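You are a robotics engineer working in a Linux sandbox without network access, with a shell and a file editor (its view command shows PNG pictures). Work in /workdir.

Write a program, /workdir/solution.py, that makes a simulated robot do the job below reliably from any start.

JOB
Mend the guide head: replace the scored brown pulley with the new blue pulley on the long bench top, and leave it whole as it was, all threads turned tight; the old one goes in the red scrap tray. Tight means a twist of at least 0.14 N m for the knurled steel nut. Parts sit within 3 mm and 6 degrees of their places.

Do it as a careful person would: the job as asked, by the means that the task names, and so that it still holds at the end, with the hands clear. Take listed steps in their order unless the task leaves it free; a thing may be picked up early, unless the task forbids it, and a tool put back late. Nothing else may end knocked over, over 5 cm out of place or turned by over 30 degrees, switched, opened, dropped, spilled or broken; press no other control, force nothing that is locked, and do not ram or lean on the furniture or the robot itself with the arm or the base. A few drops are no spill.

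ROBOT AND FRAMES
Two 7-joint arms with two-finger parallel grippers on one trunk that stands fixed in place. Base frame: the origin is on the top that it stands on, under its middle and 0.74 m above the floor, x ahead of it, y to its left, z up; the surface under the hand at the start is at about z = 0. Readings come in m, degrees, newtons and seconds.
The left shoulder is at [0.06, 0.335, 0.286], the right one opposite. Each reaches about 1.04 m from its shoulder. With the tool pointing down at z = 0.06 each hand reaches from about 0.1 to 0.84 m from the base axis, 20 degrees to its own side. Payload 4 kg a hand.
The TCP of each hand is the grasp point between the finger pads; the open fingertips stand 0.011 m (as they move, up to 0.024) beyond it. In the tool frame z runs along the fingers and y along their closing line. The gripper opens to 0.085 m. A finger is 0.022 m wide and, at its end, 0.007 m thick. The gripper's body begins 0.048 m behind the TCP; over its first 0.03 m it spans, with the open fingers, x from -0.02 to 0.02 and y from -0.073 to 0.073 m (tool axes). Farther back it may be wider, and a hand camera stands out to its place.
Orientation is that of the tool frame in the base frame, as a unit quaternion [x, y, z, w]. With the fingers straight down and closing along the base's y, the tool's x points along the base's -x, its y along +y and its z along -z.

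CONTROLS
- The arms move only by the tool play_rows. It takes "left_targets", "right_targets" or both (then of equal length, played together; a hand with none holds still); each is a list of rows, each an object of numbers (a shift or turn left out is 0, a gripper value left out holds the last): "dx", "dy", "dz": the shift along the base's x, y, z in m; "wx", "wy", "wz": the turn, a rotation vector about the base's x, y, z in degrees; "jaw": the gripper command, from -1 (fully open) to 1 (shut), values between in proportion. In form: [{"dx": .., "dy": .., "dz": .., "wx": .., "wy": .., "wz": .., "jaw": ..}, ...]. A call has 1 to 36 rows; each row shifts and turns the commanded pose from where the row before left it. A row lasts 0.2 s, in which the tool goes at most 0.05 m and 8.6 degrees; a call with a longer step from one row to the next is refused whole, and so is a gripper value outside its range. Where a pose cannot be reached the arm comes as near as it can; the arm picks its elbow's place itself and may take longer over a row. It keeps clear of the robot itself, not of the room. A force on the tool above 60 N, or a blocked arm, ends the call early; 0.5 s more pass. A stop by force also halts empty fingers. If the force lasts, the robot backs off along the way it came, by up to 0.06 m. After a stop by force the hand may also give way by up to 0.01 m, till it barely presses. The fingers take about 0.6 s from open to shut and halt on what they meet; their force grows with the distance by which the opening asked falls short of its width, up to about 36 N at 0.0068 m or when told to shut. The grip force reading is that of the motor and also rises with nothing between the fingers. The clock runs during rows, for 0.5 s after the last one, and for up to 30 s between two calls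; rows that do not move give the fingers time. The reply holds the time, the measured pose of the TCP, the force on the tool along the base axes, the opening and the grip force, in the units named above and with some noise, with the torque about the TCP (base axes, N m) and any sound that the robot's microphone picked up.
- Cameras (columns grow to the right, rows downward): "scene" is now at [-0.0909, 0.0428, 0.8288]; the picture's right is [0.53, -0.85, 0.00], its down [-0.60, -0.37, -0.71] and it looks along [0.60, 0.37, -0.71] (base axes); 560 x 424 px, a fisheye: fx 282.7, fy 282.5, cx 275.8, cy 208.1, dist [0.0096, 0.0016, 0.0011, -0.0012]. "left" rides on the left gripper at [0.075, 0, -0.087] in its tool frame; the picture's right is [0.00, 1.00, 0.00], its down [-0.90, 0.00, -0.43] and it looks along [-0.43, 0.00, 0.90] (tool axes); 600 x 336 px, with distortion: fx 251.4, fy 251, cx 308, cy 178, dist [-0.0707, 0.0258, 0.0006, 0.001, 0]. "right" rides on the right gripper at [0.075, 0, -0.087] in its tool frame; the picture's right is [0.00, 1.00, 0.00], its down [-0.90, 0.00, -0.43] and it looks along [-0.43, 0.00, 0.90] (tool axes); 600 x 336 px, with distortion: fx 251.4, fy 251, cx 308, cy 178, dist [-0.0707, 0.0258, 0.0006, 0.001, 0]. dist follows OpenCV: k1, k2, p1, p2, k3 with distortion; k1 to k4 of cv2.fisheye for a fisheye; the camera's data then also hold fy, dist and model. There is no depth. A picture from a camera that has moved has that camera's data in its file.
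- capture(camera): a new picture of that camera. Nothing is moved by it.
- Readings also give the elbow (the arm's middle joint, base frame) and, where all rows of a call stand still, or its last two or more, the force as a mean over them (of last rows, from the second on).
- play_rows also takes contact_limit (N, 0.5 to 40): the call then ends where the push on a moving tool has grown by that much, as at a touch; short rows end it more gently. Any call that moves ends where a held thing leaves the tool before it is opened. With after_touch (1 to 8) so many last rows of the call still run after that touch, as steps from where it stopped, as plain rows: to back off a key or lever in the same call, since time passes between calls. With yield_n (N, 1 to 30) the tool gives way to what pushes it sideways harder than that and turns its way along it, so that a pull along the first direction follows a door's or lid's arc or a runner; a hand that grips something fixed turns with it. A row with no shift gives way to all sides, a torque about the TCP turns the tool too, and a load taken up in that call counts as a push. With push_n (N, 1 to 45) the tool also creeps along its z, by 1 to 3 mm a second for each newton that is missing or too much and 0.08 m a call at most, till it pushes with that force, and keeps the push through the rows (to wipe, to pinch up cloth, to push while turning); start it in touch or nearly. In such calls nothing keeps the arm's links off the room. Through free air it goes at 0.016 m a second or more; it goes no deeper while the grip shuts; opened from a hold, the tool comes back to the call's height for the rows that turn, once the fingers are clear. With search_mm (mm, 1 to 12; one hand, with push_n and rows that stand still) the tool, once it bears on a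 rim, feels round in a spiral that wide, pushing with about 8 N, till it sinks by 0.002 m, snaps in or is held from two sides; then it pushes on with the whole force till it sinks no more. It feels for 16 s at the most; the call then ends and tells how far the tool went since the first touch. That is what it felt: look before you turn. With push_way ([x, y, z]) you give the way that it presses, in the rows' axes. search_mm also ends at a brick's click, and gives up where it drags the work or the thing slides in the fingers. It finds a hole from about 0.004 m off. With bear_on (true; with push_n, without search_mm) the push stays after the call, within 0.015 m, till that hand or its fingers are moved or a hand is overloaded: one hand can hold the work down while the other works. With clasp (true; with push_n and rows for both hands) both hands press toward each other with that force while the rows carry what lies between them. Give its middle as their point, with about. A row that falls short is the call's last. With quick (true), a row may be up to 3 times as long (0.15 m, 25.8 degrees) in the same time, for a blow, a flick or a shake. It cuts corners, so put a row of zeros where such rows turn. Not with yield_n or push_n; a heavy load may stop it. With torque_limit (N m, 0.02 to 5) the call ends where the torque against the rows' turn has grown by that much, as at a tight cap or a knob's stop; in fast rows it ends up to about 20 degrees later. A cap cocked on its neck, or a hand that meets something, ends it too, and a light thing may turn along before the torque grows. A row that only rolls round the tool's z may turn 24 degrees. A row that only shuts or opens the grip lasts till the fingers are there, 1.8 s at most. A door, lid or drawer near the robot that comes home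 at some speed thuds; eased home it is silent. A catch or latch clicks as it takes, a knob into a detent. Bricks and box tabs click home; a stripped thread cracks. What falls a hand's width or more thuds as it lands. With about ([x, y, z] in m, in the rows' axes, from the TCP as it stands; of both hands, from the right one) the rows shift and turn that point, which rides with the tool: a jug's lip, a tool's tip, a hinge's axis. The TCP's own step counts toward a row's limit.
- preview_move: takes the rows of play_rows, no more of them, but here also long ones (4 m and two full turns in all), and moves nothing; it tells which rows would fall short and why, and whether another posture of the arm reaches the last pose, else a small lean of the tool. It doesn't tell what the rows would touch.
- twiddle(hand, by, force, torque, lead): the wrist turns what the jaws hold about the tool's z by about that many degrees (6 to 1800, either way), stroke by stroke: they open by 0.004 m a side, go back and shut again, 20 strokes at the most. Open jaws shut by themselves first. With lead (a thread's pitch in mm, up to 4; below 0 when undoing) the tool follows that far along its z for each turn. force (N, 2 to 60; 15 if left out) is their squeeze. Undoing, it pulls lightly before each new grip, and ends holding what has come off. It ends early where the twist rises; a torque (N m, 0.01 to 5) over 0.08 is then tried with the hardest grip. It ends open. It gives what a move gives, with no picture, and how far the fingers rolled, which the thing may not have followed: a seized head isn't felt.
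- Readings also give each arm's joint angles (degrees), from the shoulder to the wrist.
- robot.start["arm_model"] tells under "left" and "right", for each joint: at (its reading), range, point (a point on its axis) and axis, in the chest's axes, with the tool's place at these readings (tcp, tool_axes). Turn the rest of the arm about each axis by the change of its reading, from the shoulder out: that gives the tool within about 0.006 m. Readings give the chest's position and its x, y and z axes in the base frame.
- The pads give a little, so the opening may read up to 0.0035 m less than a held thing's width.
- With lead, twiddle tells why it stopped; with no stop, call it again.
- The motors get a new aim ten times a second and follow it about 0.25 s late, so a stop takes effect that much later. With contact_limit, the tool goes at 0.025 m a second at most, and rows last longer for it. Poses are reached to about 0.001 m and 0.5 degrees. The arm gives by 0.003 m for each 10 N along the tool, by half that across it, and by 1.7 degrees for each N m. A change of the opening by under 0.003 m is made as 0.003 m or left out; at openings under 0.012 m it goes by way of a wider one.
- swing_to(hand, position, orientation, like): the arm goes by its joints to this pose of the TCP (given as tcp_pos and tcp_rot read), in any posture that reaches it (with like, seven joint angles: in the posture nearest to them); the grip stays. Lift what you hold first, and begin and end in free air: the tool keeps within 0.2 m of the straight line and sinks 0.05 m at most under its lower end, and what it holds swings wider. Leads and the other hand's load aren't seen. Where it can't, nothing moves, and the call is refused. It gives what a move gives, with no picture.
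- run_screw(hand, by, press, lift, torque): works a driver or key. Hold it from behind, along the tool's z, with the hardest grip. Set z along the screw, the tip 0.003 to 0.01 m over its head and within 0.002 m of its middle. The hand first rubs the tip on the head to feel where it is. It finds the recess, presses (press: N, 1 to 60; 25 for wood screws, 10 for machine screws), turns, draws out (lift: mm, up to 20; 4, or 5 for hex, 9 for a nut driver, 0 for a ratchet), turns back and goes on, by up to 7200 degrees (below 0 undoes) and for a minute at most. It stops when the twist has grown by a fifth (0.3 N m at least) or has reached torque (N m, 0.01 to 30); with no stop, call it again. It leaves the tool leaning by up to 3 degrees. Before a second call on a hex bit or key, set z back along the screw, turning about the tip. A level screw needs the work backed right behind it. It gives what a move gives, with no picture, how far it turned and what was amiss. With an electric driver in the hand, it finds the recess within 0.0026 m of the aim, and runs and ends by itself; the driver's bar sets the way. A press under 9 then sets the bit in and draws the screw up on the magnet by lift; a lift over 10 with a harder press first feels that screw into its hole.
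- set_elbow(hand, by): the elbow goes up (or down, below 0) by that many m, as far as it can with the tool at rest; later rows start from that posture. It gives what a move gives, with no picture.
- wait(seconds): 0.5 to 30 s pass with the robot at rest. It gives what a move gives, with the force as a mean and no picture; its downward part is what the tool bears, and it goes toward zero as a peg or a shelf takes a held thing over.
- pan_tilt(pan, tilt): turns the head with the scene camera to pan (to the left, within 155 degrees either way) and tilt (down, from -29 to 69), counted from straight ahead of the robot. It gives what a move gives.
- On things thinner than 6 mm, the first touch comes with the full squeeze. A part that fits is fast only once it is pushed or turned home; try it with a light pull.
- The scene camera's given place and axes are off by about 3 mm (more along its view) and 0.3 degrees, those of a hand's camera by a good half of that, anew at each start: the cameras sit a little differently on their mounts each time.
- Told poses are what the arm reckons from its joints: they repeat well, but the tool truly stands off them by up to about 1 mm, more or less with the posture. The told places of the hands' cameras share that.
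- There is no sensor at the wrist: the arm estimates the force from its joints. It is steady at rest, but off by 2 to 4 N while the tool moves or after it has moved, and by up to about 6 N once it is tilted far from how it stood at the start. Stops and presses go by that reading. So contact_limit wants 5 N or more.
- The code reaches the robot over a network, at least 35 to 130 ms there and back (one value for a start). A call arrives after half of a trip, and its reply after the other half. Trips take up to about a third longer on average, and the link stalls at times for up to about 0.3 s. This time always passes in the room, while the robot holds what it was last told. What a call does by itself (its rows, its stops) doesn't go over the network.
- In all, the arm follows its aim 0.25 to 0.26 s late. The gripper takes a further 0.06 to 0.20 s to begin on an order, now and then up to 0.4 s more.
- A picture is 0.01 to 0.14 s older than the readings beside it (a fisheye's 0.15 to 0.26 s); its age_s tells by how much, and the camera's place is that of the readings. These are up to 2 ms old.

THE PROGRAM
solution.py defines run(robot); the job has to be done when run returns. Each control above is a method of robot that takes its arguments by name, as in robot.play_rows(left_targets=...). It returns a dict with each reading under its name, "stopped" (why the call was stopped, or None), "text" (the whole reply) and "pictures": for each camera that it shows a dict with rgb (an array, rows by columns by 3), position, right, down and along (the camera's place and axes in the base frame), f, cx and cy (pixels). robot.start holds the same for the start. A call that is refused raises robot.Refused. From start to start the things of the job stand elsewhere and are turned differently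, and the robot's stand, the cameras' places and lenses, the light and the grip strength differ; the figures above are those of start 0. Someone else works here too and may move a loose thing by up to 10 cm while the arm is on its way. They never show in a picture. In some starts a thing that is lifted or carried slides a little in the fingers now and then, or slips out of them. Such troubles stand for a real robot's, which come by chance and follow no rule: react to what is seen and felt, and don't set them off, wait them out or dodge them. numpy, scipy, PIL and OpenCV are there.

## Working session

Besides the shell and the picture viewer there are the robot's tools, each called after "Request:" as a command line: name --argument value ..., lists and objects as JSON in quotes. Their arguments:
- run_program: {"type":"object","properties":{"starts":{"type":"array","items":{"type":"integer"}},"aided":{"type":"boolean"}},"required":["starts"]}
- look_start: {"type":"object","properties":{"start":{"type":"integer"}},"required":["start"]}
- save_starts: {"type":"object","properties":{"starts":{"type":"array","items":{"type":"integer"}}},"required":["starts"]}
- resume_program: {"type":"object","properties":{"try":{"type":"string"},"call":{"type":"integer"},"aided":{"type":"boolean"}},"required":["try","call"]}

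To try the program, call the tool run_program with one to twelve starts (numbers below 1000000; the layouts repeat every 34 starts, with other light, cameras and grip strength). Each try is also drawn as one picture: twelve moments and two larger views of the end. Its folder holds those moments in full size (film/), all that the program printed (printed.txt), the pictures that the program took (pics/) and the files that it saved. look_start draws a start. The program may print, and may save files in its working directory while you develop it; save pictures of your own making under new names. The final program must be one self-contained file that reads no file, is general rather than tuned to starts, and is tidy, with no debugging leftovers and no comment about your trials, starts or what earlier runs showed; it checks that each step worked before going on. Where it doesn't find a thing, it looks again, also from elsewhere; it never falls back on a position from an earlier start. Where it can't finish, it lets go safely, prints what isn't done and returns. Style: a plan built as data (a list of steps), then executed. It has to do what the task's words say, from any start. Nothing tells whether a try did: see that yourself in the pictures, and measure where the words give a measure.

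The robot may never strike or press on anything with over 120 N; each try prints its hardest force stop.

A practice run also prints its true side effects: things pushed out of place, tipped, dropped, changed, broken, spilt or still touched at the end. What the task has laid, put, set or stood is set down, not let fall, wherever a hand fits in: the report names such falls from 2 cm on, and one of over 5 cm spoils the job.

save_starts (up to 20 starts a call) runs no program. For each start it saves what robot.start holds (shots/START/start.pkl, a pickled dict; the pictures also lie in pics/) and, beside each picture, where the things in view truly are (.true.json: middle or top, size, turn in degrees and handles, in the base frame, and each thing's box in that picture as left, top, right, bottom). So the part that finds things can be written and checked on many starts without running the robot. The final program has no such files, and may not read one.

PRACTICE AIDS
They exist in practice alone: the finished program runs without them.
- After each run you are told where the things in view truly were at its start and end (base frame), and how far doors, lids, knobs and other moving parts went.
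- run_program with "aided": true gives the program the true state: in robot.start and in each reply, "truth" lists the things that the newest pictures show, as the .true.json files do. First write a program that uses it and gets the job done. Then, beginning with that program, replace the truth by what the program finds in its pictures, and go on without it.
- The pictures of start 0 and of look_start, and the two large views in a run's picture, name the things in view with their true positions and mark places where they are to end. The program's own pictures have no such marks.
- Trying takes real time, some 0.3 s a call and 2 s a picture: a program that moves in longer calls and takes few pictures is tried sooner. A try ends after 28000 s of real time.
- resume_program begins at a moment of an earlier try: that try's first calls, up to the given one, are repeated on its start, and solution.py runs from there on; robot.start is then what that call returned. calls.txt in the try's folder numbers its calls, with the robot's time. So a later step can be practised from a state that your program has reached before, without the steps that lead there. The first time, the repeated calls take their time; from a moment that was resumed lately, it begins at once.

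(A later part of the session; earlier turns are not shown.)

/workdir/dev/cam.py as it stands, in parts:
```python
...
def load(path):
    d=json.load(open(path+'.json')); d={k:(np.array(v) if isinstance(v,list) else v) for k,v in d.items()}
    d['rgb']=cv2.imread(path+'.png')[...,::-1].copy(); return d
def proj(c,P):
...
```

```bash
cd /workdir; sed -n '118,137p;252,275p' runs/014_start0/log.txt | cut -c1-330
```

```text
   116 t275.1 n9 [0.2865, 0.2999, 0.1049] y-210.3 l0.1 F [0.6, 0.4, 0.2] Tz 0.08 w 0.0357 0.0 j7 -46.0 el 0.6039  
   117 t278.5 n11 [0.2857, 0.2999, 0.1083] y-69.9 l0.1 F [0.2, 0.3, -0.4] Tz -0.16 w 0.0244 35.4 j7 -112.7 el 0.6978  
   118 t279.8 n4 [0.2859, 0.2997, 0.1167] y-69.9 l0.1 F [0.7, -0.2, -1.0] Tz -0.28 w 0.0244 35.8 j7 -113.5 el 0.7 {'contact_limit': 10} 
  off after turns 6.2222
   119 t280.8 n2 [0.2855, 0.2999, 0.1247] y-69.9 l0.1 F [0.0, -0.1, -1.7] Tz -0.16 w 0.0244 35.8 j7 -114.3 el 0.702  
   PIC 120 lifted:near nut
   122 t283.7 n12 [0.3181, 0.1922, 0.1237] y-134.7 l0.1 F [0.0, 0.5, -0.9] Tz -0.14 w 0.0 28.4 j7 -76.9 el 0.6909  ['heard: thud', 'stopped in row 11 (left hand): the held thing left the tool; the commanded pose is now the measured one']
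TROUBLE the near nut slipped out of the fingers
STEP unscrew near nut
   123 t285.0 n1 [0.3182, 0.1921, 0.1236] y-134.7 l0.1 F [0.2, 0.9, -0.4] Tz -0.14 w 0.0699 0.1 j7 -76.8 el 0.6909  
   PIC 124 lost:near nut
   126 t287.1 n6 [0.3178, 0.1919, 0.2002] y-134.7 l0.1 F [-0.4, 0.7, -0.4] Tz -0.03 w 0.0847 0.1 j7 -74.6 el 0.7041  
   127 t289.6 n0 [0.3177, 0.1919, 0.2001] y-134.7 l0.1 F [-0.5, 0.7, -0.3] Tz -0.03 w 0.0847 0.0 j7 -74.6 el 0.7041 {'seconds': 2} 
   PIC 128 lost2:near nut
  found near nut [0.318, 0.216, 0.0] -106.0 tilt 0 moved [-0.0001, 0.0238, -0.0947]
   130 t292.6 n8 [0.3186, 0.2159, 0.0986] y-119.9 l-0.1 F [0.2, 0.2, 0.2] Tz 0.04 w 0.0415 0.0 j7 -85.7 el 0.684  
   PIC 131 hover:near nut
  found near nut [0.318, 0.216, 0.0] -106.0 tilt 0 moved [0.0, 0.0, 0.0]
   132 t293.6 n2 [0.3175, 0.2159, 0.0588] y-120.0 l0.0 F [0.2, 0.5, 0.8] Tz 0.12 w 0.0415 0.1 j7 -86.4 el 0.6661  
   PIC 133 low:near nut
  stroke -210.0 0 140.0
   238 t424.7 n11 [0.3176, 0.1905, 0.0991] y-134.6 l0.0 F [0.2, 0.6, -0.1] Tz -0.02 w 0.0412 0.1 j7 -73.4 el 0.6828  
   PIC 239 hover:near nut
  found near nut [0.318, 0.191, 0.0] -121.0 tilt 0 moved [0.0, 0.0, 0.0]
   240 t425.7 n2 [0.3186, 0.1912, 0.0593] y-135.2 l0.1 F [-0.2, -0.6, 1.3] Tz -0.03 w 0.0412 0.0 j7 -72.5 el 0.6641  
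   PIC 241 low:near nut
   242 t427.5 n6 [0.3186, 0.1914, 0.0286] y-135.2 l0.1 F [0.2, -0.6, 0.3] Tz 0.01 w 0.0412 0.1 j7 -72.1 el 0.6438 {'contact_limit': 8} 
   243 t428.7 n1 [0.3186, 0.1914, 0.0286] y-135.2 l0.1 F [0.2, -0.7, 0.5] Tz -0.01 w 0.0241 35.2 j7 -72.1 el 0.6438  
   PIC 244 gripped:near nut
   245 t430.4 n6 [0.3181, 0.1912, 0.0685] y-135.2 l0.1 F [0.3, -0.5, -1.6] Tz -0.22 w 0.0 20.3 j7 -72.1 el 0.669  ['stopped in row 6 (left hand): the held thing left the tool; the commanded pose is now the measured one']
TROUBLE the near nut slipped out of the fingers
STEP screw_on near nut
  stroke -210.0 0 140.0
   246 t431.9 n1 [0.318, 0.1912, 0.0684] y-135.2 l0.1 F [0.4, -0.6, -1.4] Tz -0.21 w 0.0705 0.1 j7 -72.1 el 0.669  
   PIC 247 lost:near nut
   249 t434.5 n8 [0.3179, 0.1913, 0.2005] y-135.2 l0.1 F [0.1, 0.5, -1.1] Tz -0.11 w 0.0853 0.1 j7 -72.8 el 0.7041  
   250 t437.1 n0 [0.3179, 0.1913, 0.2003] y-135.2 l0.1 F [0.1, 0.5, -1.0] Tz -0.11 w 0.0853 0.0 j7 -72.8 el 0.7041 {'seconds': 2} 
   PIC 251 lost2:near nut
  found near nut [0.327, 0.189, 0.003] -113.0 tilt 49 moved [0.0089, -0.0022, -0.0365]
TROUBLE near nut is tilted by 49
   PIC 252 end
```

View /workdir/runs/014_start0/film.png

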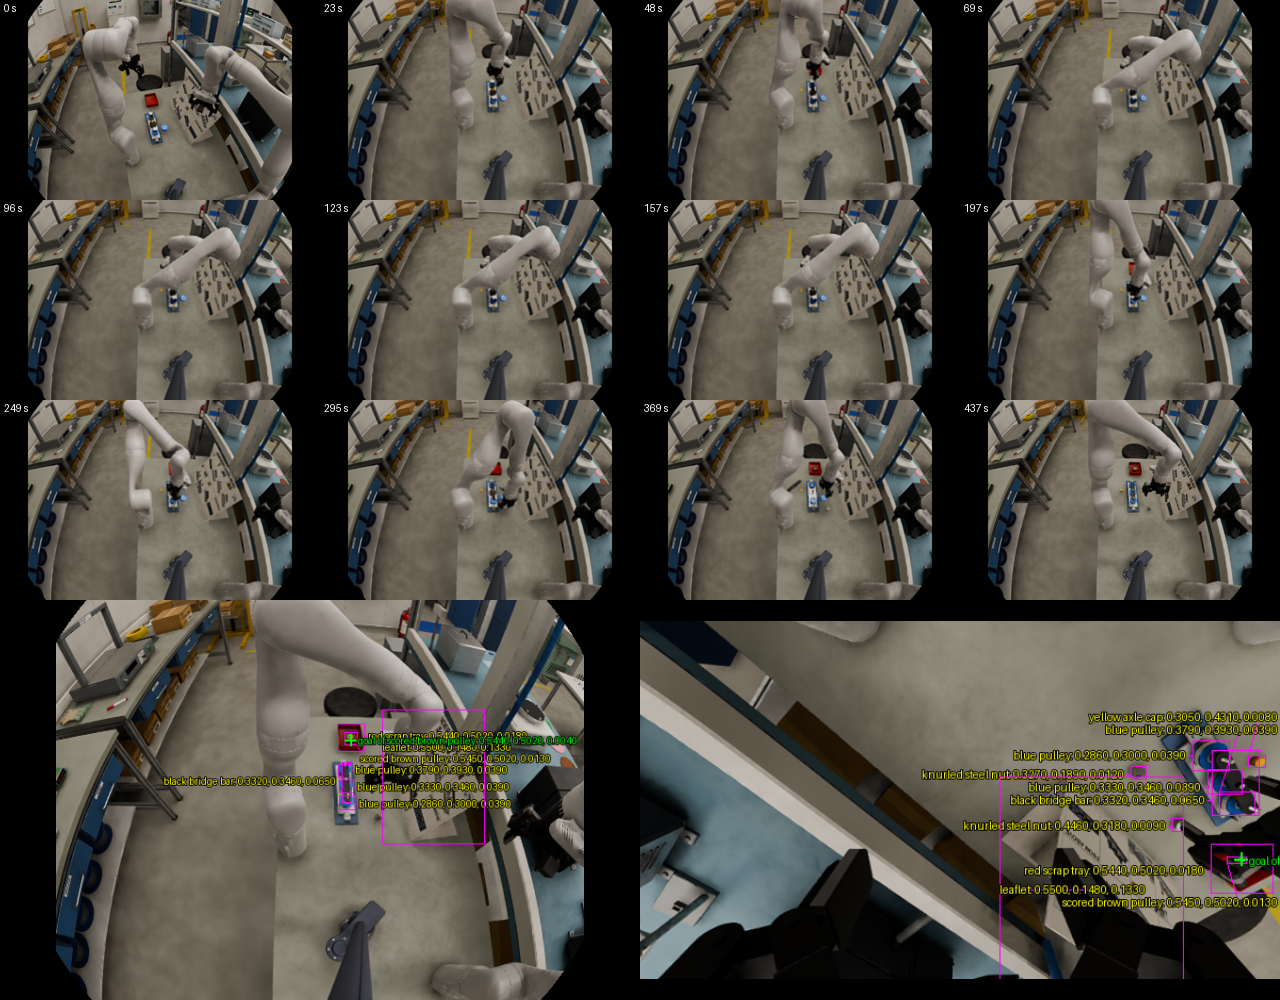

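Request:
run_program --starts '[1,2,5,9,10,12,15,18,21,24,27,33]' --aided true

```text
start 1: the program ran to its end; ended at 423 s after 235 calls; force stops 0; side effects: none; picture: runs/015_start1/film.png
truly, at the start (base frame, m): blue pulley middle [0.379, 0.393, 0.039], turned -135.0 degrees; blue pulley middle [0.178, 0.313, 0.009], turned 118.0 degrees; blue pulley middle [0.286, 0.3, 0.039], turned -135.0 degrees; brass spacer middle [0.286, 0.3, 0.054], turned -135.0 degrees; black bridge bar middle [0.332, 0.346, 0.065], turned -135.0 degrees; knurled steel nut middle [0.379, 0.393, 0.078], turned -135.0 degrees; knurled steel nut middle [0.286, 0.3, 0.078], turned -135.0 degrees; yellow axle cap middle [0.332, 0.346, 0.077], turned -135.0 degrees; scored brown pulley middle [0.332, 0.346, 0.039], turned -135.0 degrees; head scrap top [0.544, 0.502, 0.004], turned -135.0 degrees; leaflet middle [0.55, 0.167, 0.133], turned -123.0 degrees; red scrap tray middle [0.544, 0.502, 0.018], turned -135.0 degrees
truly, at the end (base frame, m): blue pulley middle [0.379, 0.393, 0.039], turned -135.0 degrees; brass spacer middle [0.379, 0.393, 0.054], turned -135.0 degrees; blue pulley middle [0.22, 0.403, 0.009], turned -120.0 degrees; brass spacer middle [0.445, 0.346, 0.006], turned -45.0 degrees; blue pulley middle [0.286, 0.3, 0.039], turned -135.0 degrees; brass spacer middle [0.286, 0.3, 0.054], turned -135.0 degrees; black bridge bar middle [0.332, 0.517, 0.005], turned -180.0 degrees; knurled steel nut middle [0.29, 0.446, 0.009], turned -103.0 degrees; knurled steel nut middle [0.347, 0.219, 0.009], turned -118.0 degrees; yellow axle cap middle [0.389, 0.291, 0.008], turned 135.0 degrees; scored brown pulley middle [0.543, 0.502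, 0.013], turned 165.0 degrees; head scrap top [0.544, 0.502, 0.004], turned -135.0 degrees; red scrap tray middle [0.544, 0.502, 0.018], turned -135.0 degrees; leaflet middle [0.55, 0.167, 0.133], turned -123.0 degrees
fit new pulley there is no clear way for the arm
fit new pulley there is no clear way for the arm
fit new pulley there is no clear way for the arm
fit new pulley there is no clear way for the arm

start 2: the program ran to its end; ended at 429 s after 235 calls; force stops 0; side effects: none; picture: runs/015_start2/film.png
truly, at the start (base frame, m): blue pulley middle [0.379, 0.393, 0.039], turned -135.0 degrees; blue pulley middle [0.058, 0.207, 0.009], turned -137.0 degrees; brass spacer middle [0.332, 0.346, 0.054], turned -135.0 degrees; blue pulley middle [0.286, 0.3, 0.039], turned -135.0 degrees; brass spacer middle [0.286, 0.3, 0.054], turned -135.0 degrees; black bridge bar middle [0.332, 0.346, 0.065], turned -135.0 degrees; knurled steel nut middle [0.379, 0.393, 0.078], turned -135.0 degrees; knurled steel nut middle [0.286, 0.3, 0.078], turned -135.0 degrees; yellow axle cap middle [0.332, 0.346, 0.077], turned -135.0 degrees; scored brown pulley middle [0.332, 0.346, 0.039], turned -135.0 degrees; head scrap top [0.544, 0.502, 0.004], turned -135.0 degrees; leaflet middle [0.434, 0.113, 0.133], turned -127.0 degrees; red scrap tray middle [0.544, 0.502, 0.018], turned -135.0 degrees
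truly, at the end (base frame, m): blue pulley middle [0.379, 0.393, 0.039], turned -135.0 degrees; brass spacer middle [0.379, 0.393, 0.054], turned -135.0 degrees; blue pulley middle [0.22, 0.404, 0.009], turned -18.0 degrees; brass spacer middle [0.275, 0.488, 0.006], turned -135.0 degrees; blue pulley middle [0.286, 0.3, 0.039], turned -135.0 degrees; brass spacer middle [0.286, 0.3, 0.054], turned -135.0 degrees; black bridge bar middle [0.332, 0.572, 0.005], turned -180.0 degrees; knurled steel nut middle [0.346, 0.503, 0.009], turned -118.0 degrees; knurled steel nut middle [0.276, 0.178, 0.009], turned -118.0 degrees; yellow axle cap middle [0.304, 0.431, 0.008], turned -45.0 degrees; scored brown pulley middle [0.544, 0.502, 0.013], turned 165.0 degrees; head scrap top [0.544, 0.502, 0.004], turned -135.0 degrees; red scrap tray middle [0.544, 0.502, 0.018], turned -135.0 degrees; leaflet middle [0.434, 0.113, 0.133], turned -127.0 degrees
fit new pulley there is no clear way for the arm
fit new pulley there is no clear way for the arm
fit new pulley there is no clear way for the arm
fit new pulley there is no clear way for the arm

start 5: the program ran to its end; ended at 419 s after 229 calls; force stops 0; side effects: none; picture: runs/015_start5/film.png
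truly, at the start (base frame, m): blue pulley middle [0.379, 0.393, 0.039], turned -135.0 degrees; blue pulley middle [0.187, 0.337, 0.009], turned -26.0 degrees; brass spacer middle [0.332, 0.346, 0.054], turned -135.0 degrees; blue pulley middle [0.286, 0.3, 0.039], turned -135.0 degrees; brass spacer middle [0.286, 0.3, 0.054], turned -135.0 degrees; black bridge bar middle [0.332, 0.346, 0.065], turned -135.0 degrees; knurled steel nut middle [0.379, 0.393, 0.078], turned -135.0 degrees; knurled steel nut middle [0.286, 0.3, 0.078], turned -135.0 degrees; yellow axle cap middle [0.332, 0.346, 0.077], turned -135.0 degrees; scored brown pulley middle [0.332, 0.346, 0.039], turned -135.0 degrees; head scrap top [0.317, 0.476, 0.004], turned 54.0 degrees; red scrap tray middle [0.317, 0.476, 0.018], turned 54.0 degrees; leaflet middle [0.569, 0.223, 0.133], turned -142.0 degrees
truly, at the end (base frame, m): blue pulley middle [0.379, 0.393, 0.039], turned -135.0 degrees; brass spacer middle [0.379, 0.393, 0.054], turned -135.0 degrees; blue pulley middle [0.187, 0.337, 0.009], turned -26.0 degrees; brass spacer middle [0.375, 0.587, 0.006], turned -85.0 degrees; blue pulley middle [0.286, 0.3, 0.039], turned -135.0 degrees; brass spacer middle [0.285, 0.3, 0.054], turned -135.0 degrees; black bridge bar middle [0.473, 0.488, 0.005], turned -45.0 degrees; knurled steel nut middle [0.474, 0.347, 0.009], turned -114.0 degrees; knurled steel nut middle [0.275, 0.177, 0.009], turned -118.0 degrees; yellow axle cap middle [0.417, 0.29, 0.008], turned -90.0 degrees; scored brown pulley middle [0.317, 0.476, 0.013], turned 180.0 degrees; head scrap top [0.317, 0.476, 0.004], turned 55.0 degrees; red scrap tray middle [0.317, 0.476, 0.018], turned 55.0 degrees; leaflet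 middle [0.569, 0.223, 0.133], turned -142.0 degrees
take_off bridge the bridge slipped out of the fingers
take_off spacer the spacer slipped out of the fingers
fit new pulley the fingers met something above the new pulley
fit new pulley the fingers met something above the new pulley
fit new pulley the fingers met something above the new pulley
fit new pulley the fingers met something above the new pulley

start 9: the program ran to its end; ended at 767 s after 423 calls; force stops 0; side effects: none; picture: runs/015_start9/film.png
truly, at the start (base frame, m): blue pulley middle [0.414, 0.429, 0.039], turned -135.0 degrees; blue pulley middle [0.12, 0.252, 0.009], turned -130.0 degrees; blue pulley middle [0.321, 0.335, 0.039], turned -135.0 degrees; black bridge bar middle [0.368, 0.382, 0.065], turned -135.0 degrees; knurled steel nut middle [0.414, 0.429, 0.078], turned -135.0 degrees; knurled steel nut middle [0.321, 0.335, 0.078], turned -135.0 degrees; yellow axle cap middle [0.368, 0.382, 0.077], turned -135.0 degrees; scored brown pulley middle [0.368, 0.382, 0.039], turned -135.0 degrees; head scrap top [0.58, 0.537, 0.004], turned -135.0 degrees; leaflet middle [0.443, 0.177, 0.133], turned -117.0 degrees; red scrap tray middle [0.58, 0.537, 0.018], turned -135.0 degrees
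truly, at the end (base frame, m): blue pulley middle [0.414, 0.429, 0.039], turned -135.0 degrees; blue pulley middle [0.367, 0.382, 0.039], turned -7.0 degrees; blue pulley middle [0.321, 0.335, 0.039], turned -135.0 degrees; brass spacer middle [0.321, 0.335, 0.054], turned -135.0 degrees; black bridge bar middle [0.368, 0.382, 0.065], turned -135.0 degrees; knurled steel nut middle [0.414, 0.429, 0.078], turned -52.0 degrees; knurled steel nut middle [0.321, 0.335, 0.078], turned -61.0 degrees; yellow axle cap middle [0.368, 0.382, 0.077], turned 0.0 degrees; scored brown pulley middle [0.58, 0.537, 0.013], turned 165.0 degrees; head scrap top [0.58, 0.537, 0.004], turned -135.0 degrees; leaflet middle [0.443, 0.177, 0.133], turned -117.0 degrees; red scrap tray middle [0.58, 0.537, 0.018], turned -135.0 degrees
fit new pulley there is no clear way for the arm
fit new pulley the new pulley slipped out of the fingers
fit new pulley the new pulley slipped out of the fingers
done

start 10: the program ran to its end; ended at 446 s after 194 calls; force stops 0; side effects: head pulley1 is still touched; picture: runs/015_start10/film.png
truly, at the start (base frame, m): blue pulley middle [0.344, 0.429, 0.039], turned -135.0 degrees; blue pulley middle [0.376, 0.354, 0.009], turned 120.0 degrees; blue pulley middle [0.25, 0.335, 0.039], turned -135.0 degrees; black bridge bar middle [0.297, 0.382, 0.065], turned -135.0 degrees; knurled steel nut middle [0.344, 0.429, 0.078], turned -135.0 degrees; knurled steel nut middle [0.25, 0.335, 0.078], turned -135.0 degrees; yellow axle cap middle [0.297, 0.382, 0.077], turned -135.0 degrees; scored brown pulley middle [0.297, 0.382, 0.039], turned -135.0 degrees; head scrap top [0.509, 0.537, 0.004], turned -135.0 degrees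; red scrap tray middle [0.509, 0.537, 0.018], turned -135.0 degrees; leaflet middle [0.494, 0.168, 0.133], turned -123.0 degrees
truly, at the end (base frame, m): blue pulley middle [0.344, 0.429, 0.039], turned -135.0 degrees; brass spacer middle [0.344, 0.429, 0.054], turned -135.0 degrees; blue pulley middle [0.375, 0.354, 0.049], turned 120.0 degrees; brass spacer middle [0.44, 0.409, 0.006], turned -45.0 degrees; blue pulley middle [0.25, 0.335, 0.039], turned -135.0 degrees; brass spacer middle [0.25, 0.335, 0.054], turned -135.0 degrees; black bridge bar middle [0.284, 0.566, 0.005], turned 180.0 degrees; knurled steel nut middle [0.269, 0.494, 0.009], turned -116.0 degrees; knurled steel nut middle [0.382, 0.268, 0.009], turned -54.0 degrees; yellow axle cap middle [0.312, 0.282, 0.008], turned 135.0 degrees; scored brown pulley middle [0.509, 0.537, 0.013], turned 165.0 degrees; head scrap top [0.509, 0.537, 0.004], turned -135.0 degrees; leaflet middle [0.494, 0.168, 0.133], turned -123.0 degrees; red scrap tray middle [0.509, 0.537, 0.018], turned -135.0 degrees
fit new pulley there is no clear way for the arm

start 12: the program ran to its end; ended at 704 s after 380 calls; force stops 0; side effects: none; picture: runs/015_start12/film.png
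truly, at the start (base frame, m): blue pulley middle [0.379, 0.393, 0.039], turned -135.0 degrees; brass spacer middle [0.379, 0.393, 0.054], turned -135.0 degrees; blue pulley middle [0.261, 0.085, 0.009], turned -57.0 degrees; brass spacer middle [0.332, 0.346, 0.054], turned -135.0 degrees; blue pulley middle [0.286, 0.3, 0.039], turned -135.0 degrees; brass spacer middle [0.286, 0.3, 0.054], turned -135.0 degrees; black bridge bar middle [0.332, 0.346, 0.065], turned -135.0 degrees; knurled steel nut middle [0.379, 0.393, 0.078], turned -135.0 degrees; knurled steel nut middle [0.286, 0.3, 0.078], turned -135.0 degrees; yellow axle cap middle [0.332, 0.346, 0.077], turned -135.0 degrees; scored brown pulley middle [0.332, 0.346, 0.039], turned -135.0 degrees; head scrap top [0.544, 0.502, 0.004], turned -135.0 degrees; leaflet middle [0.554, 0.247, 0.133], turned -138.0 degrees; red scrap tray middle [0.544, 0.502, 0.018], turned -135.0 degrees
truly, at the end (base frame, m): blue pulley middle [0.379, 0.393, 0.039], turned -135.0 degrees; blue pulley middle [0.333, 0.347, 0.039], turned -58.0 degrees; blue pulley middle [0.286, 0.3, 0.039], turned -135.0 degrees; brass spacer middle [0.286, 0.3, 0.054], turned -135.0 degrees; black bridge bar middle [0.333, 0.347, 0.065], turned -135.0 degrees; knurled steel nut middle [0.379, 0.393, 0.078], turned -69.0 degrees; knurled steel nut middle [0.286, 0.3, 0.078], turned -49.0 degrees; yellow axle cap middle [0.332, 0.346, 0.077], turned 16.0 degrees; scored brown pulley middle [0.544, 0.502, 0.013], turned 165.0 degrees; head scrap top [0.544, 0.502, 0.004], turned -135.0 degrees; leaflet middle [0.554, 0.247, 0.133], turned -138.0 degrees; red scrap tray middle [0.544, 0.502, 0.018], turned -135.0 degrees
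done

start 15: the program ran to its end; ended at 423 s after 235 calls; force stops 0; side effects: none; picture: runs/015_start15/film.png
truly, at the start (base frame, m): blue pulley middle [0.379, 0.464, 0.039], turned -135.0 degrees; brass spacer middle [0.379, 0.464, 0.054], turned -135.0 degrees; blue pulley middle [0.152, 0.283, 0.009], turned 61.0 degrees; brass spacer middle [0.332, 0.417, 0.054], turned -135.0 degrees; blue pulley middle [0.286, 0.371, 0.039], turned -135.0 degrees; brass spacer middle [0.286, 0.371, 0.054], turned -135.0 degrees; black bridge bar middle [0.332, 0.417, 0.065], turned -135.0 degrees; knurled steel nut middle [0.379, 0.464, 0.078], turned -135.0 degrees; knurled steel nut middle [0.286, 0.371, 0.078], turned -135.0 degrees; yellow axle cap middle [0.332, 0.417, 0.077], turned -135.0 degrees; scored brown pulley middle [0.332, 0.417, 0.039], turned -135.0 degrees; head scrap top [0.544, 0.573, 0.004], turned -135.0 degrees; leaflet middle [0.564, 0.315, 0.133], turned -143.0 degrees; red scrap tray middle [0.544, 0.573, 0.018], turned -135.0 degrees
truly, at the end (base frame, m): blue pulley middle [0.379, 0.464, 0.039], turned -135.0 degrees; brass spacer middle [0.379, 0.464, 0.054], turned -135.0 degrees; blue pulley middle [0.205, 0.431, 0.009], turned -165.0 degrees; brass spacer middle [0.446, 0.417, 0.006], turned -45.0 degrees; blue pulley middle [0.286, 0.371, 0.039], turned -135.0 degrees; brass spacer middle [0.286, 0.371, 0.054], turned -135.0 degrees; black bridge bar middle [0.347, 0.63, 0.005], turned 180.0 degrees; knurled steel nut middle [0.276, 0.502, 0.009], turned -103.0 degrees; knurled steel nut middle [0.333, 0.559, 0.009], turned -120.0 degrees; yellow axle cap middle [0.39, 0.361, 0.008], turned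 -45.0 degrees; scored brown pulley middle [0.544, 0.573, 0.013], turned 165.0 degrees; head scrap top [0.544, 0.573, 0.004], turned -135.0 degrees; leaflet middle [0.564, 0.315, 0.133], turned -143.0 degrees; red scrap tray middle [0.544, 0.573, 0.018], turned -135.0 degrees
fit new pulley there is no clear way for the arm
fit new pulley there is no clear way for the arm
fit new pulley there is no clear way for the arm
fit new pulley there is no clear way for the arm

start 18: the program ran to its end; ended at 886 s after 425 calls; force stops 0; side effects: none; picture: runs/015_start18/film.png
truly, at the start (base frame, m): blue pulley middle [0.344, 0.429, 0.039], turned -135.0 degrees; brass spacer middle [0.344, 0.429, 0.054], turned -135.0 degrees; blue pulley middle [0.184, 0.243, 0.009], turned -101.0 degrees; brass spacer middle [0.297, 0.382, 0.054], turned -135.0 degrees; blue pulley middle [0.25, 0.335, 0.039], turned -135.0 degrees; brass spacer middle [0.25, 0.335, 0.054], turned -135.0 degrees; black bridge bar middle [0.297, 0.382, 0.065], turned -135.0 degrees; knurled steel nut middle [0.344, 0.429, 0.078], turned -135.0 degrees; knurled steel nut middle [0.25, 0.335, 0.078], turned -135.0 degrees; yellow axle cap middle [0.297, 0.382, 0.077], turned -135.0 degrees; scored brown pulley middle [0.297, 0.382, 0.039], turned -135.0 degrees; head scrap top [0.509, 0.537, 0.004], turned -135.0 degrees; red scrap tray middle [0.509, 0.537, 0.018], turned -135.0 degrees; leaflet middle [0.55, 0.292, 0.133], turned -145.0 degrees
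truly, at the end (base frame, m): blue pulley middle [0.344, 0.429, 0.039], turned -135.0 degrees; blue pulley middle [0.297, 0.382, 0.039], turned -130.0 degrees; blue pulley middle [0.25, 0.335, 0.039], turned -135.0 degrees; brass spacer middle [0.25, 0.335, 0.054], turned -135.0 degrees; black bridge bar middle [0.297, 0.381, 0.065], turned -135.0 degrees; knurled steel nut middle [0.344, 0.429, 0.078], turned -43.0 degrees; knurled steel nut middle [0.25, 0.335, 0.078], turned -95.0 degrees; yellow axle cap middle [0.297, 0.382, 0.077], turned -108.0 degrees; scored brown pulley middle [0.51, 0.537, 0.013], turned 165.0 degrees; head scrap top [0.509, 0.537, 0.004], turned -135.0 degrees; leaflet middle [0.55, 0.292, 0.133], turned -145.0 degrees; red scrap tray middle [0.509, 0.537, 0.018], turned -135.0 degrees
fit new pulley there is no clear way for the arm
done

start 21: the program ran to its end; ended at 423 s after 236 calls; force stops 0; side effects: none; picture: runs/015_start21/film.png
truly, at the start (base frame, m): blue pulley middle [0.379, 0.393, 0.039], turned -135.0 degrees; blue pulley middle [0.032, 0.238, 0.009], turned 141.0 degrees; blue pulley middle [0.286, 0.3, 0.039], turned -135.0 degrees; black bridge bar middle [0.332, 0.346, 0.065], turned -135.0 degrees; knurled steel nut middle [0.379, 0.393, 0.078], turned -135.0 degrees; knurled steel nut middle [0.286, 0.3, 0.078], turned -135.0 degrees; yellow axle cap middle [0.332, 0.346, 0.077], turned -135.0 degrees; scored brown pulley middle [0.332, 0.346, 0.039], turned -135.0 degrees; head scrap top [0.544, 0.502, 0.004], turned -135.0 degrees; leaflet middle [0.51, 0.152, 0.133], turned -143.0 degrees; red scrap tray middle [0.544, 0.502, 0.018], turned -135.0 degrees
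truly, at the end (base frame, m): blue pulley middle [0.379, 0.393, 0.039], turned -135.0 degrees; brass spacer middle [0.379, 0.393, 0.054], turned -135.0 degrees; blue pulley middle [0.219, 0.403, 0.009], turned -85.0 degrees; brass spacer middle [0.445, 0.346, 0.006], turned -45.0 degrees; blue pulley middle [0.286, 0.3, 0.039], turned -135.0 degrees; brass spacer middle [0.286, 0.3, 0.054], turned -135.0 degrees; black bridge bar middle [0.333, 0.516, 0.005], turned 180.0 degrees; knurled steel nut middle [0.29, 0.446, 0.009], turned -106.0 degrees; knurled steel nut middle [0.346, 0.22, 0.009], turned -72.0 degrees; yellow axle cap middle [0.389, 0.289, 0.008], turned 135.0 degrees; scored brown pulley middle [0.545, 0.501, 0.013], turned 165.0 degrees; head scrap top [0.544, 0.502, 0.004], turned -135.0 degrees; red scrap tray middle [0.544, 0.502, 0.018], turned -135.0 degrees; leaflet middle [0.51, 0.152, 0.133], turned -143.0 degrees
fit new pulley there is no clear way for the arm
fit new pulley there is no clear way for the arm
fit new pulley there is no clear way for the arm
fit new pulley there is no clear way for the arm

start 24: the program ran to its end; ended at 739 s after 393 calls; force stops 0; side effects: none; picture: runs/015_start24/film.png
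truly, at the start (base frame, m): blue pulley middle [0.414, 0.429, 0.039], turned -135.0 degrees; blue pulley middle [0.477, 0.346, 0.009], turned -26.0 degrees; blue pulley middle [0.321, 0.335, 0.039], turned -135.0 degrees; black bridge bar middle [0.368, 0.382, 0.065], turned -135.0 degrees; knurled steel nut middle [0.414, 0.429, 0.078], turned -135.0 degrees; knurled steel nut middle [0.321, 0.335, 0.078], turned -135.0 degrees; yellow axle cap middle [0.368, 0.382, 0.077], turned -135.0 degrees; scored brown pulley middle [0.368, 0.382, 0.039], turned -135.0 degrees; head scrap top [0.58, 0.537, 0.004], turned -135.0 degrees; leaflet middle [0.565, 0.164, 0.133], turned -137.0 degrees; red scrap tray middle [0.58, 0.537, 0.018], turned -135.0 degrees
truly, at the end (base frame, m): blue pulley middle [0.414, 0.429, 0.039], turned -135.0 degrees; blue pulley middle [0.368, 0.382, 0.039], turned -26.0 degrees; blue pulley middle [0.321, 0.335, 0.039], turned -135.0 degrees; brass spacer middle [0.321, 0.335, 0.054], turned -135.0 degrees; black bridge bar middle [0.368, 0.381, 0.065], turned -135.0 degrees; knurled steel nut middle [0.414, 0.429, 0.078], turned -54.0 degrees; knurled steel nut middle [0.321, 0.335, 0.078], turned -34.0 degrees; yellow axle cap middle [0.368, 0.382, 0.077], turned 22.0 degrees; scored brown pulley middle [0.58, 0.537, 0.013], turned 165.0 degrees; head scrap top [0.58, 0.537, 0.004], turned -135.0 degrees; leaflet middle [0.565, 0.164, 0.133], turned -137.0 degrees; red scrap tray middle [0.58, 0.537, 0.018], turned -135.0 degrees
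done

start 27: the program ran to its end; ended at 418 s after 230 calls; force stops 0; side effects: none; picture: runs/015_start27/film.png
truly, at the start (base frame, m): blue pulley middle [0.379, 0.464, 0.039], turned -135.0 degrees; brass spacer middle [0.332, 0.417, 0.054], turned -135.0 degrees; blue pulley middle [0.286, 0.371, 0.039], turned -135.0 degrees; brass spacer middle [0.286, 0.371, 0.054], turned -135.0 degrees; black bridge bar middle [0.332, 0.417, 0.065], turned -135.0 degrees; knurled steel nut middle [0.379, 0.464, 0.078], turned -135.0 degrees; knurled steel nut middle [0.286, 0.371, 0.078], turned -135.0 degrees; yellow axle cap middle [0.332, 0.417, 0.077], turned -135.0 degrees; scored brown pulley middle [0.332, 0.417, 0.039], turned -135.0 degrees; head scrap top [0.544, 0.573, 0.004], turned -135.0 degrees; red scrap tray middle [0.544, 0.573, 0.018], turned -135.0 degrees; leaflet middle [0.578, 0.27, 0.133], turned -129.0 degrees
truly, at the end (base frame, m): blue pulley middle [0.379, 0.464, 0.039], turned -135.0 degrees; brass spacer middle [0.379, 0.464, 0.054], turned -135.0 degrees; blue pulley middle [0.205, 0.43, 0.009], turned -18.0 degrees; brass spacer middle [0.46, 0.431, 0.006], turned -45.0 degrees; blue pulley middle [0.286, 0.371, 0.039], turned -135.0 degrees; brass spacer middle [0.286, 0.37, 0.054], turned -135.0 degrees; black bridge bar middle [0.262, 0.545, 0.005], turned 180.0 degrees; knurled steel nut middle [0.417, 0.361, 0.009], turned -114.0 degrees; knurled steel nut middle [0.36, 0.304, 0.009], turned -119.0 degrees; yellow axle cap middle [0.275, 0.473, 0.008], turned -45.0 degrees; scored brown pulley middle [0.544, 0.572, 0.013], turned 165.0 degrees; head scrap top [0.544, 0.573, 0.004], turned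 -135.0 degrees; red scrap tray middle [0.544, 0.573, 0.018], turned -135.0 degrees; leaflet middle [0.578, 0.27, 0.133], turned -129.0 degrees
fit new pulley the fingers did not get hold of the new pulley
fit new pulley there is no clear way for the arm
fit new pulley there is no clear way for the arm
fit new pulley there is no clear way for the arm

start 33: the program ran to its end; ended at 438 s after 253 calls; force stops 0; side effects: none; picture: runs/015_start33/film.png
truly, at the start (base frame, m): blue pulley middle [0.414, 0.429, 0.039], turned -135.0 degrees; blue pulley middle [0.196, 0.418, 0.009], turned -31.0 degrees; blue pulley middle [0.321, 0.335, 0.039], turned -135.0 degrees; brass spacer middle [0.321, 0.335, 0.054], turned -135.0 degrees; black bridge bar middle [0.368, 0.382, 0.065], turned -135.0 degrees; knurled steel nut middle [0.414, 0.429, 0.078], turned -135.0 degrees; knurled steel nut middle [0.321, 0.335, 0.078], turned -135.0 degrees; yellow axle cap middle [0.368, 0.382, 0.077], turned -135.0 degrees; scored brown pulley middle [0.368, 0.382, 0.039], turned -135.0 degrees; head scrap top [0.58, 0.537, 0.004], turned -135.0 degrees; leaflet middle [0.48, 0.084, 0.133], turned -123.0 degrees; red scrap tray middle [0.58, 0.537, 0.018], turned -135.0 degrees
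truly, at the end (base frame, m): blue pulley middle [0.414, 0.429, 0.039], turned -135.0 degrees; blue pulley middle [0.367, 0.382, 0.039], turned -30.0 degrees; blue pulley middle [0.321, 0.335, 0.039], turned -135.0 degrees; brass spacer middle [0.321, 0.335, 0.054], turned -135.0 degrees; black bridge bar middle [0.368, 0.383, 0.065], turned -135.0 degrees; knurled steel nut middle [0.311, 0.467, 0.009], turned -127.0 degrees; knurled steel nut middle [0.43, 0.215, 0.009], turned -167.0 degrees; yellow axle cap middle [0.423, 0.326, 0.008], turned 135.0 degrees; scored brown pulley middle [0.58, 0.537, 0.013], turned 170.0 degrees; head scrap top [0.58, 0.537, 0.004], turned -135.0 degrees; leaflet middle [0.48, 0.084, 0.133], turned -123.0 degrees; red scrap tray middle [0.58, 0.537, 0.018], turned -135.0 degrees
fit new pulley there is no clear way for the arm
screw_on near nut the near nut slipped out of the fingers
screw_on near nut near nut is tilted by 180
```

```bash
cd /workdir; for s in 5 9 33; do echo == $s; grep -B2 -A12 "slipped" runs/015_start$s/log.txt | grep "left the tool\|TROUBLE\|found" | cut -c1-150; done; echo; grep -h "moved" runs/015_start*/log.txt | awk -F'moved' '{gsub(/[][,]/,"",$2); split($2,a," "); if (a[1]^2+a[2]^2>0.003^2) print}' | cut -c1-130; echo; sed -n '/STEP screw_on far/,$p' runs/015_start12/log.txt | grep -v PIC | tail -28 | cut -c1-200
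```

```text
== 5
   134 t305.2 n5 [0.3326, 0.3466, 0.1217] y-135.0 l-0.1 F [-1.3, -0.1, -1.9] Tz 0.16 w 0.0 27.6 j7 -43.9 el 0.694  ['stopped in row 5 (left hand): the
TROUBLE the bridge slipped out of the fingers
  found bridge [0.333, 0.346, 0.0605] -135.0 tilt 0 moved [0.0004, -0.0006, -0.0357]
   165 t347.5 n13 [0.3748, 0.5867, 0.0722] y-135.1 l-0.1 F [1.5, 0.3, 0.4] Tz 0.31 w 0.0 29.2 j7 -5.0 el 0.6401  ['heard: thud', 'stopped in row 13 (l
TROUBLE the spacer slipped out of the fingers
  found spacer [0.371, 0.586, 0.0] -85.0 tilt 0 moved [-0.0038, -0.0007, -0.0467]
  found spacer [0.371, 0.586, 0.0] -85.0 tilt 0 moved [0.0, 0.0, 0.0]
== 9
   197 t394.8 n5 [0.2434, 0.3954, 0.0662] y-29.9 l14.8 F [0.7, -0.8, -2.1] Tz -0.05 w 0.0131 2.8 j7 -75.8 el 0.5599  ['stopped in row 5 (left hand): t
TROUBLE the new pulley slipped out of the fingers
  found new pulley [0.247, 0.404, 0.0] -15.0 tilt 0 moved [0.0067, 0.0068, -0.0401]
  found new pulley [0.247, 0.404, 0.0] -15.0 tilt 0 moved [0.0, 0.0, 0.0]
   212 t413.4 n5 [0.2484, 0.4057, 0.0659] y-135.2 l-9.8 F [-0.5, -1.4, -1.2] Tz -0.12 w 0.0297 2.8 j7 -44.9 el 0.6619  ['stopped in row 5 (left hand):
TROUBLE the new pulley slipped out of the fingers
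  found new pulley [0.247, 0.404, 0.0] -7.0 tilt 0 moved [0.0003, 0.0, -0.0403]
  found new pulley [0.247, 0.404, 0.0] -7.0 tilt 0 moved [0.0, 0.0, 0.0]
== 33
   246 t431.0 n12 [0.3421, 0.3142, 0.126] y-90.0 l-0.4 F [-0.8, -2.7, 0.0] Tz 0.09 w 0.0 24.8 j7 -54.2 el 0.6721  ['heard: thud', 'stopped in row 9 (l
TROUBLE the near nut slipped out of the fingers
  found near nut [0.43, 0.215, 0.0] -167.0 tilt 180 moved [0.0879, -0.0992, -0.097]
TROUBLE near nut is tilted by 180

  found new pulley [0.144, 0.361, 0.0] -138.0 tilt 0   -0.006 -0.083 0.0
  found near nut [0.43, 0.215, 0.0] -167.0 tilt 180   0.0879 -0.0992 -0.097
  found spacer [0.371, 0.586, 0.0] -85.0 tilt 0   -0.0038 -0.0007 -0.0467
  found new pulley [0.247, 0.404, 0.0] -15.0 tilt 0   0.0067 0.0068 -0.0401

   349 t669.5 n6 [0.3789, 0.3924, 0.0983] y-69.6 l-0.2 F [2.2, 1.9, 0.1] Tz 0.08 w 0.0361 0.0 j7 -83.9 el 0.673  
   350 t670.4 n1 [0.3783, 0.393, 0.0984] y-69.6 l0.3 F [1.1, 1.2, -0.1] Tz 0.08 w 0.0244 33.5 j7 -84.7 el 0.6731  
   351 t671.8 n4 [0.3783, 0.393, 0.0981] y-86.0 l0.2 F [0.1, 1.9, 0.2] Tz -0.03 w 0.0244 33.6 j7 -71.5 el 0.6739 {'torque_limit': 0.3} ['stopped in row 3 (left hand): the torque grew by the amount ask
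  on after turns 6.1056 stops 2
   352 t673.7 n5 [0.3782, 0.3937, 0.1484] y-86.0 l0.3 F [2.1, 1.9, -0.2] Tz 0.04 w 0.0411 0.0 j7 -75.0 el 0.69  
  found far nut [0.379, 0.393, 0.069] -69.0 tilt 0 moved [-0.0, -0.0002, 0.0]
STEP press_on cap
   355 t678.2 n18 [0.3063, 0.4316, 0.0972] y-194.8 l0.0 F [1.2, 1.4, -0.4] Tz 0.18 w 0.0352 0.0 j7 38.1 el 0.6872  
  found cap [0.306, 0.431, 0.0005] -45.0 tilt 0 moved [0.0, 0.0, 0.0]
   357 t679.2 n2 [0.3054, 0.4307, 0.0575] y-195.1 l0.0 F [0.1, 0.9, 0.7] Tz 0.21 w 0.0352 0.0 j7 38.1 el 0.6679  
   359 t681.0 n6 [0.3056, 0.4309, 0.0274] y-195.2 l0.1 F [0.9, 0.7, 1.5] Tz 0.22 w 0.0352 0.2 j7 37.9 el 0.6471 {'contact_limit': 8} 
   360 t682.2 n1 [0.3056, 0.4309, 0.0276] y-195.2 l0.1 F [1.3, 2.0, 1.4] Tz 0.2 w 0.0185 33.7 j7 37.9 el 0.6471  
   362 t683.8 n5 [0.3056, 0.4311, 0.0675] y-195.2 l0.1 F [1.3, 0.6, -0.2] Tz 0.0 w 0.0185 34.1 j7 37.8 el 0.674  
   364 t686.6 n11 [0.3321, 0.3464, 0.1232] y-135.1 l0.2 F [1.4, 1.2, -0.1] Tz 0.03 w 0.0185 33.1 j7 -37.2 el 0.6951  
   366 t689.0 n9 [0.3323, 0.3465, 0.0978] y-135.1 l0.2 F [0.9, 0.7, 1.7] Tz 0.14 w 0.0185 33.7 j7 -35.5 el 0.686 {'contact_limit': 8} 
  seat cap above None
   368 t691.6 n10 [0.3326, 0.3467, 0.0964] y-135.2 l0.1 F [-3.4, 0.2, 23.5] Tz 0.14 w 0.0185 33.7 j7 -35.1 el 0.6861 {'push_n': 25} ['heard: snap']
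   370 t693.6 n6 [0.3318, 0.3464, 0.1583] y-134.7 l-0.1 F [0.4, 1.3, 0.4] Tz 0.13 w 0.0312 0.0 j7 -38.6 el 0.7019  
  found cap [0.332, 0.346, 0.0695] 17.0 tilt 0 moved [-0.0006, -0.0007, 0.0005]
   372 t694.8 n1 [0.3321, 0.3467, 0.1584] y-134.8 l0.0 F [0.5, 2.1, 0.1] Tz 0.13 w 0.0 24.5 j7 -38.7 el 0.7019  
   373 t695.8 n2 [0.3315, 0.3463, 0.1151] y-134.7 l-0.1 F [0.9, 2.2, 1.4] Tz 0.09 w 0.0 24.8 j7 -36.1 el 0.6919  
   374 t697.6 n10 [0.3319, 0.3462, 0.1082] y-134.8 l0.0 F [0.1, 1.1, 1.4] Tz 0.17 w 0.0 24.0 j7 -35.7 el 0.69 {'contact_limit': 6} ["stopped in row 6 (left hand): the force on the tool changed by as m
   375 t700.1 n10 [0.3319, 0.3462, 0.1077] y-134.8 l-0.0 F [-8.0, 0.7, 44.9] Tz 0.17 w 0.0 23.4 j7 -35.3 el 0.69 {'push_n': 45} 
   376 t700.9 n1 [0.3328, 0.3462, 0.108] y-135.2 l-0.1 F [-2.4, 1.6, 19.1] Tz 0.15 w 0.0 23.8 j7 -35.0 el 0.6901  
   377 t702.0 n7 [0.3333, 0.3462, 0.1082] y-135.3 l-0.2 F [1.0, 1.4, 5.2] Tz 0.05 w 0.0 23.6 j7 -35.1 el 0.69 {'contact_limit': 6} ["stopped in row 3 (left hand): the force on the tool changed by as m
   378 t703.0 n2 [0.3311, 0.3465, 0.1671] y-135.2 l0.2 F [0.4, 0.9, 0.3] Tz -0.02 w 0.0 24.8 j7 -38.6 el 0.7031  
   379 t704.3 n1 [0.3312, 0.3467, 0.1671] y-135.2 l0.2 F [0.5, 1.4, 0.0] Tz -0.02 w 0.0851 0.0 j7 -38.5 el 0.7031  
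  found cap [0.332, 0.346, 0.0695] 16.0 tilt 0 moved [0.0, 0.0, 0.0]
```

```bash
cd /workdir; for s in 5 27; do echo == $s;  sed -n '/STEP fit new/,$p' runs/015_start$s/log.txt | grep -v PIC | head -9 | cut -c1-200; done; grep -h "seat \|searched\|on after\|off after" runs/015_start*/log.txt | sort | uniq -c | sort -k2 | cut -c1-80 | column -c 200; grep -c preview runs/015_start*/log.txt
```

```text
== 5
STEP fit new pulley
   203 t396.9 n11 [0.1942, 0.337, 0.0963] y-180.2 l-30.1 F [0.6, 3.3, -1.4] Tz 0.49 w 0.066 0.1 j7 -5.2 el 0.661  
  found new pulley [0.187, 0.337, 0.0] -26.0 tilt 0 moved [0.0, 0.0, 0.0]
   205 t398.2 n2 [0.1934, 0.3374, 0.0559] y-180.2 l-30.1 F [-1.8, 1.4, -0.6] Tz 0.35 w 0.066 0.0 j7 -6.2 el 0.632  
   207 t400.1 n6 [0.1944, 0.337, 0.0359] y-180.2 l-29.9 F [1.4, 1.6, 1.0] Tz 0.32 w 0.066 0.1 j7 -6.8 el 0.6159 {'contact_limit': 8} ["stopped in row 6 (left hand): the force on the tool changed by as
   208 t401.3 n3 [0.1939, 0.337, 0.0974] y-179.8 l-29.9 F [0.2, 1.4, -1.7] Tz 0.49 w 0.066 0.1 j7 -5.2 el 0.662  
TROUBLE the fingers met something above the new pulley
STEP fit new pulley
   210 t402.9 n4 [0.194, 0.3374, 0.0969] y-179.7 l-30.1 F [-0.5, 0.7, -2.8] Tz 0.44 w 0.066 0.1 j7 -5.1 el 0.6609  
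== 27
STEP fit new pulley
   173 t360.0 n20 [0.155, 0.4488, 0.0963] y-134.9 l-30.3 F [-1.8, 0.7, -0.2] Tz 0.27 w 0.0661 0.1 j7 6.6 el 0.658  
  found new pulley [0.15, 0.444, 0.0] -142.0 tilt 0 moved [0.0, 0.0, 0.0]
   175 t361.1 n2 [0.1546, 0.4489, 0.0566] y-135.0 l-30.4 F [-2.7, 0.9, 0.6] Tz 0.24 w 0.0661 0.1 j7 7.5 el 0.63  
   177 t362.9 n6 [0.155, 0.449, 0.0268] y-134.9 l-30.3 F [-2.9, 0.0, 0.8] Tz 0.22 w 0.0661 0.1 j7 8.1 el 0.6059 {'contact_limit': 8} 
   178 t364.2 n1 [0.1551, 0.4491, 0.0266] y-134.9 l-30.2 F [-3.6, 0.6, 0.7] Tz 0.37 w 0.0 32.9 j7 8.1 el 0.6057  
   179 t366.4 n5 [0.155, 0.4489, 0.097] y-134.9 l-30.0 F [-1.4, -1.0, -0.8] Tz 0.14 w 0.0661 0.1 j7 6.8 el 0.6579  
TROUBLE the fingers did not get hold of the new pulley
STEP fit new pulley
runs/015_start1/log.txt:0
runs/015_start10/log.txt:0
runs/015_start12/log.txt:0
runs/015_start15/log.txt:0
runs/015_start18/log.txt:0
runs/015_start2/log.txt:0
runs/015_start21/log.txt:0
runs/015_start24/log.txt:0
runs/015_start27/log.txt:0
runs/015_start33/log.txt:0
runs/015_start5/log.txt:0
runs/015_start9/log.txt:0bash: column: command not found
```

```bash
cd /workdir; cat > dev/runlib.py <<'E'
import pickle,json,numpy as np,cv2,glob,sys
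sys.path.insert(0,'/workdir/dev')
from cam import load,proj
def pics(run):
    L=pickle.load(open(f'/workdir/runs/{run}/pics.pkl','rb')); out=[]
    for n,tag,rep,state in L:
        f=glob.glob(f'/workdir/runs/{run}/pics/{n:03d}_*.png')
        T=rep.get('truth'); T=T['things'] if isinstance(T,dict) else T
        out.append(dict(n=n,tag=tag,rep=rep,state=state,truth=T,file=f[0][:-4] if f else None))
    return out
def crop(p,P,half=40,sc=4):
    c=load(p['file']); u,v=proj(c,np.array(P)); 
    im=cv2.getRectSubPix(c['rgb'][...,::-1].copy(),(2*half,2*half),(float(u),float(v)))
    im=cv2.resize(im,None,fx=sc,fy=sc,interpolation=cv2.INTER_CUBIC); cv2.putText(im,f"{p['n']} {p['tag']}",(3,14),0,0.45,(0,255,255),1); return im
def sheet(ims,cols,out='/workdir/dev/g.png'):
    ims=list(ims)
    while len(ims)%cols: ims.append(ims[0]*0)
    cv2.imwrite(out,np.vstack([np.hstack(ims[i:i+cols]) for i in range(0,len(ims),cols)]))
E
python3 - <<'E'
import sys; sys.path.insert(0,'/workdir/dev')
from runlib import *
ims=[]
P=pics('014_start0')
for p in P:
    if p['n'] in (247,251): ims.append(crop(p,[0.327,0.189,0.012],30,5)); print([t for t in p['truth'] if 'nut' in t['name']])
    if p['n'] in (239,241,244): ims.append(crop(p,[0.318,0.191,0.009],30,5))
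P=pics('015_start33')
for p in P[-2:-1]: ims.append(crop(p,[0.43,0.215,0.009],30,5))
P=pics('015_start12')
for p in P:
    if p['tag'] in('low:cap','low:spacer','low:new pulley','gripped:spacer','gripped:cap','low:bridge'):
        n=p['tag'].split(':')[1]; ims.append(crop(p,p['state'][n][1]+[0,0,0.01],50,3))
sheet(ims,4)
E
```

```text
Traceback (most recent call last):
  File "<stdin>", line 7, in <module>
  File "/workdir/dev/runlib.py", line 12, in crop
    c=load(p['file']); u,v=proj(c,np.array(P));
  File "/workdir/dev/cam.py", line 3, in load
    d=json.load(open(path+'.json')); d={k:(np.array(v) if isinstance(v,list) else v) for k,v in d.items()}
                     ~~~~^~~~~~~~
TypeError: unsupported operand type(s) for +: 'NoneType' and 'str'
```

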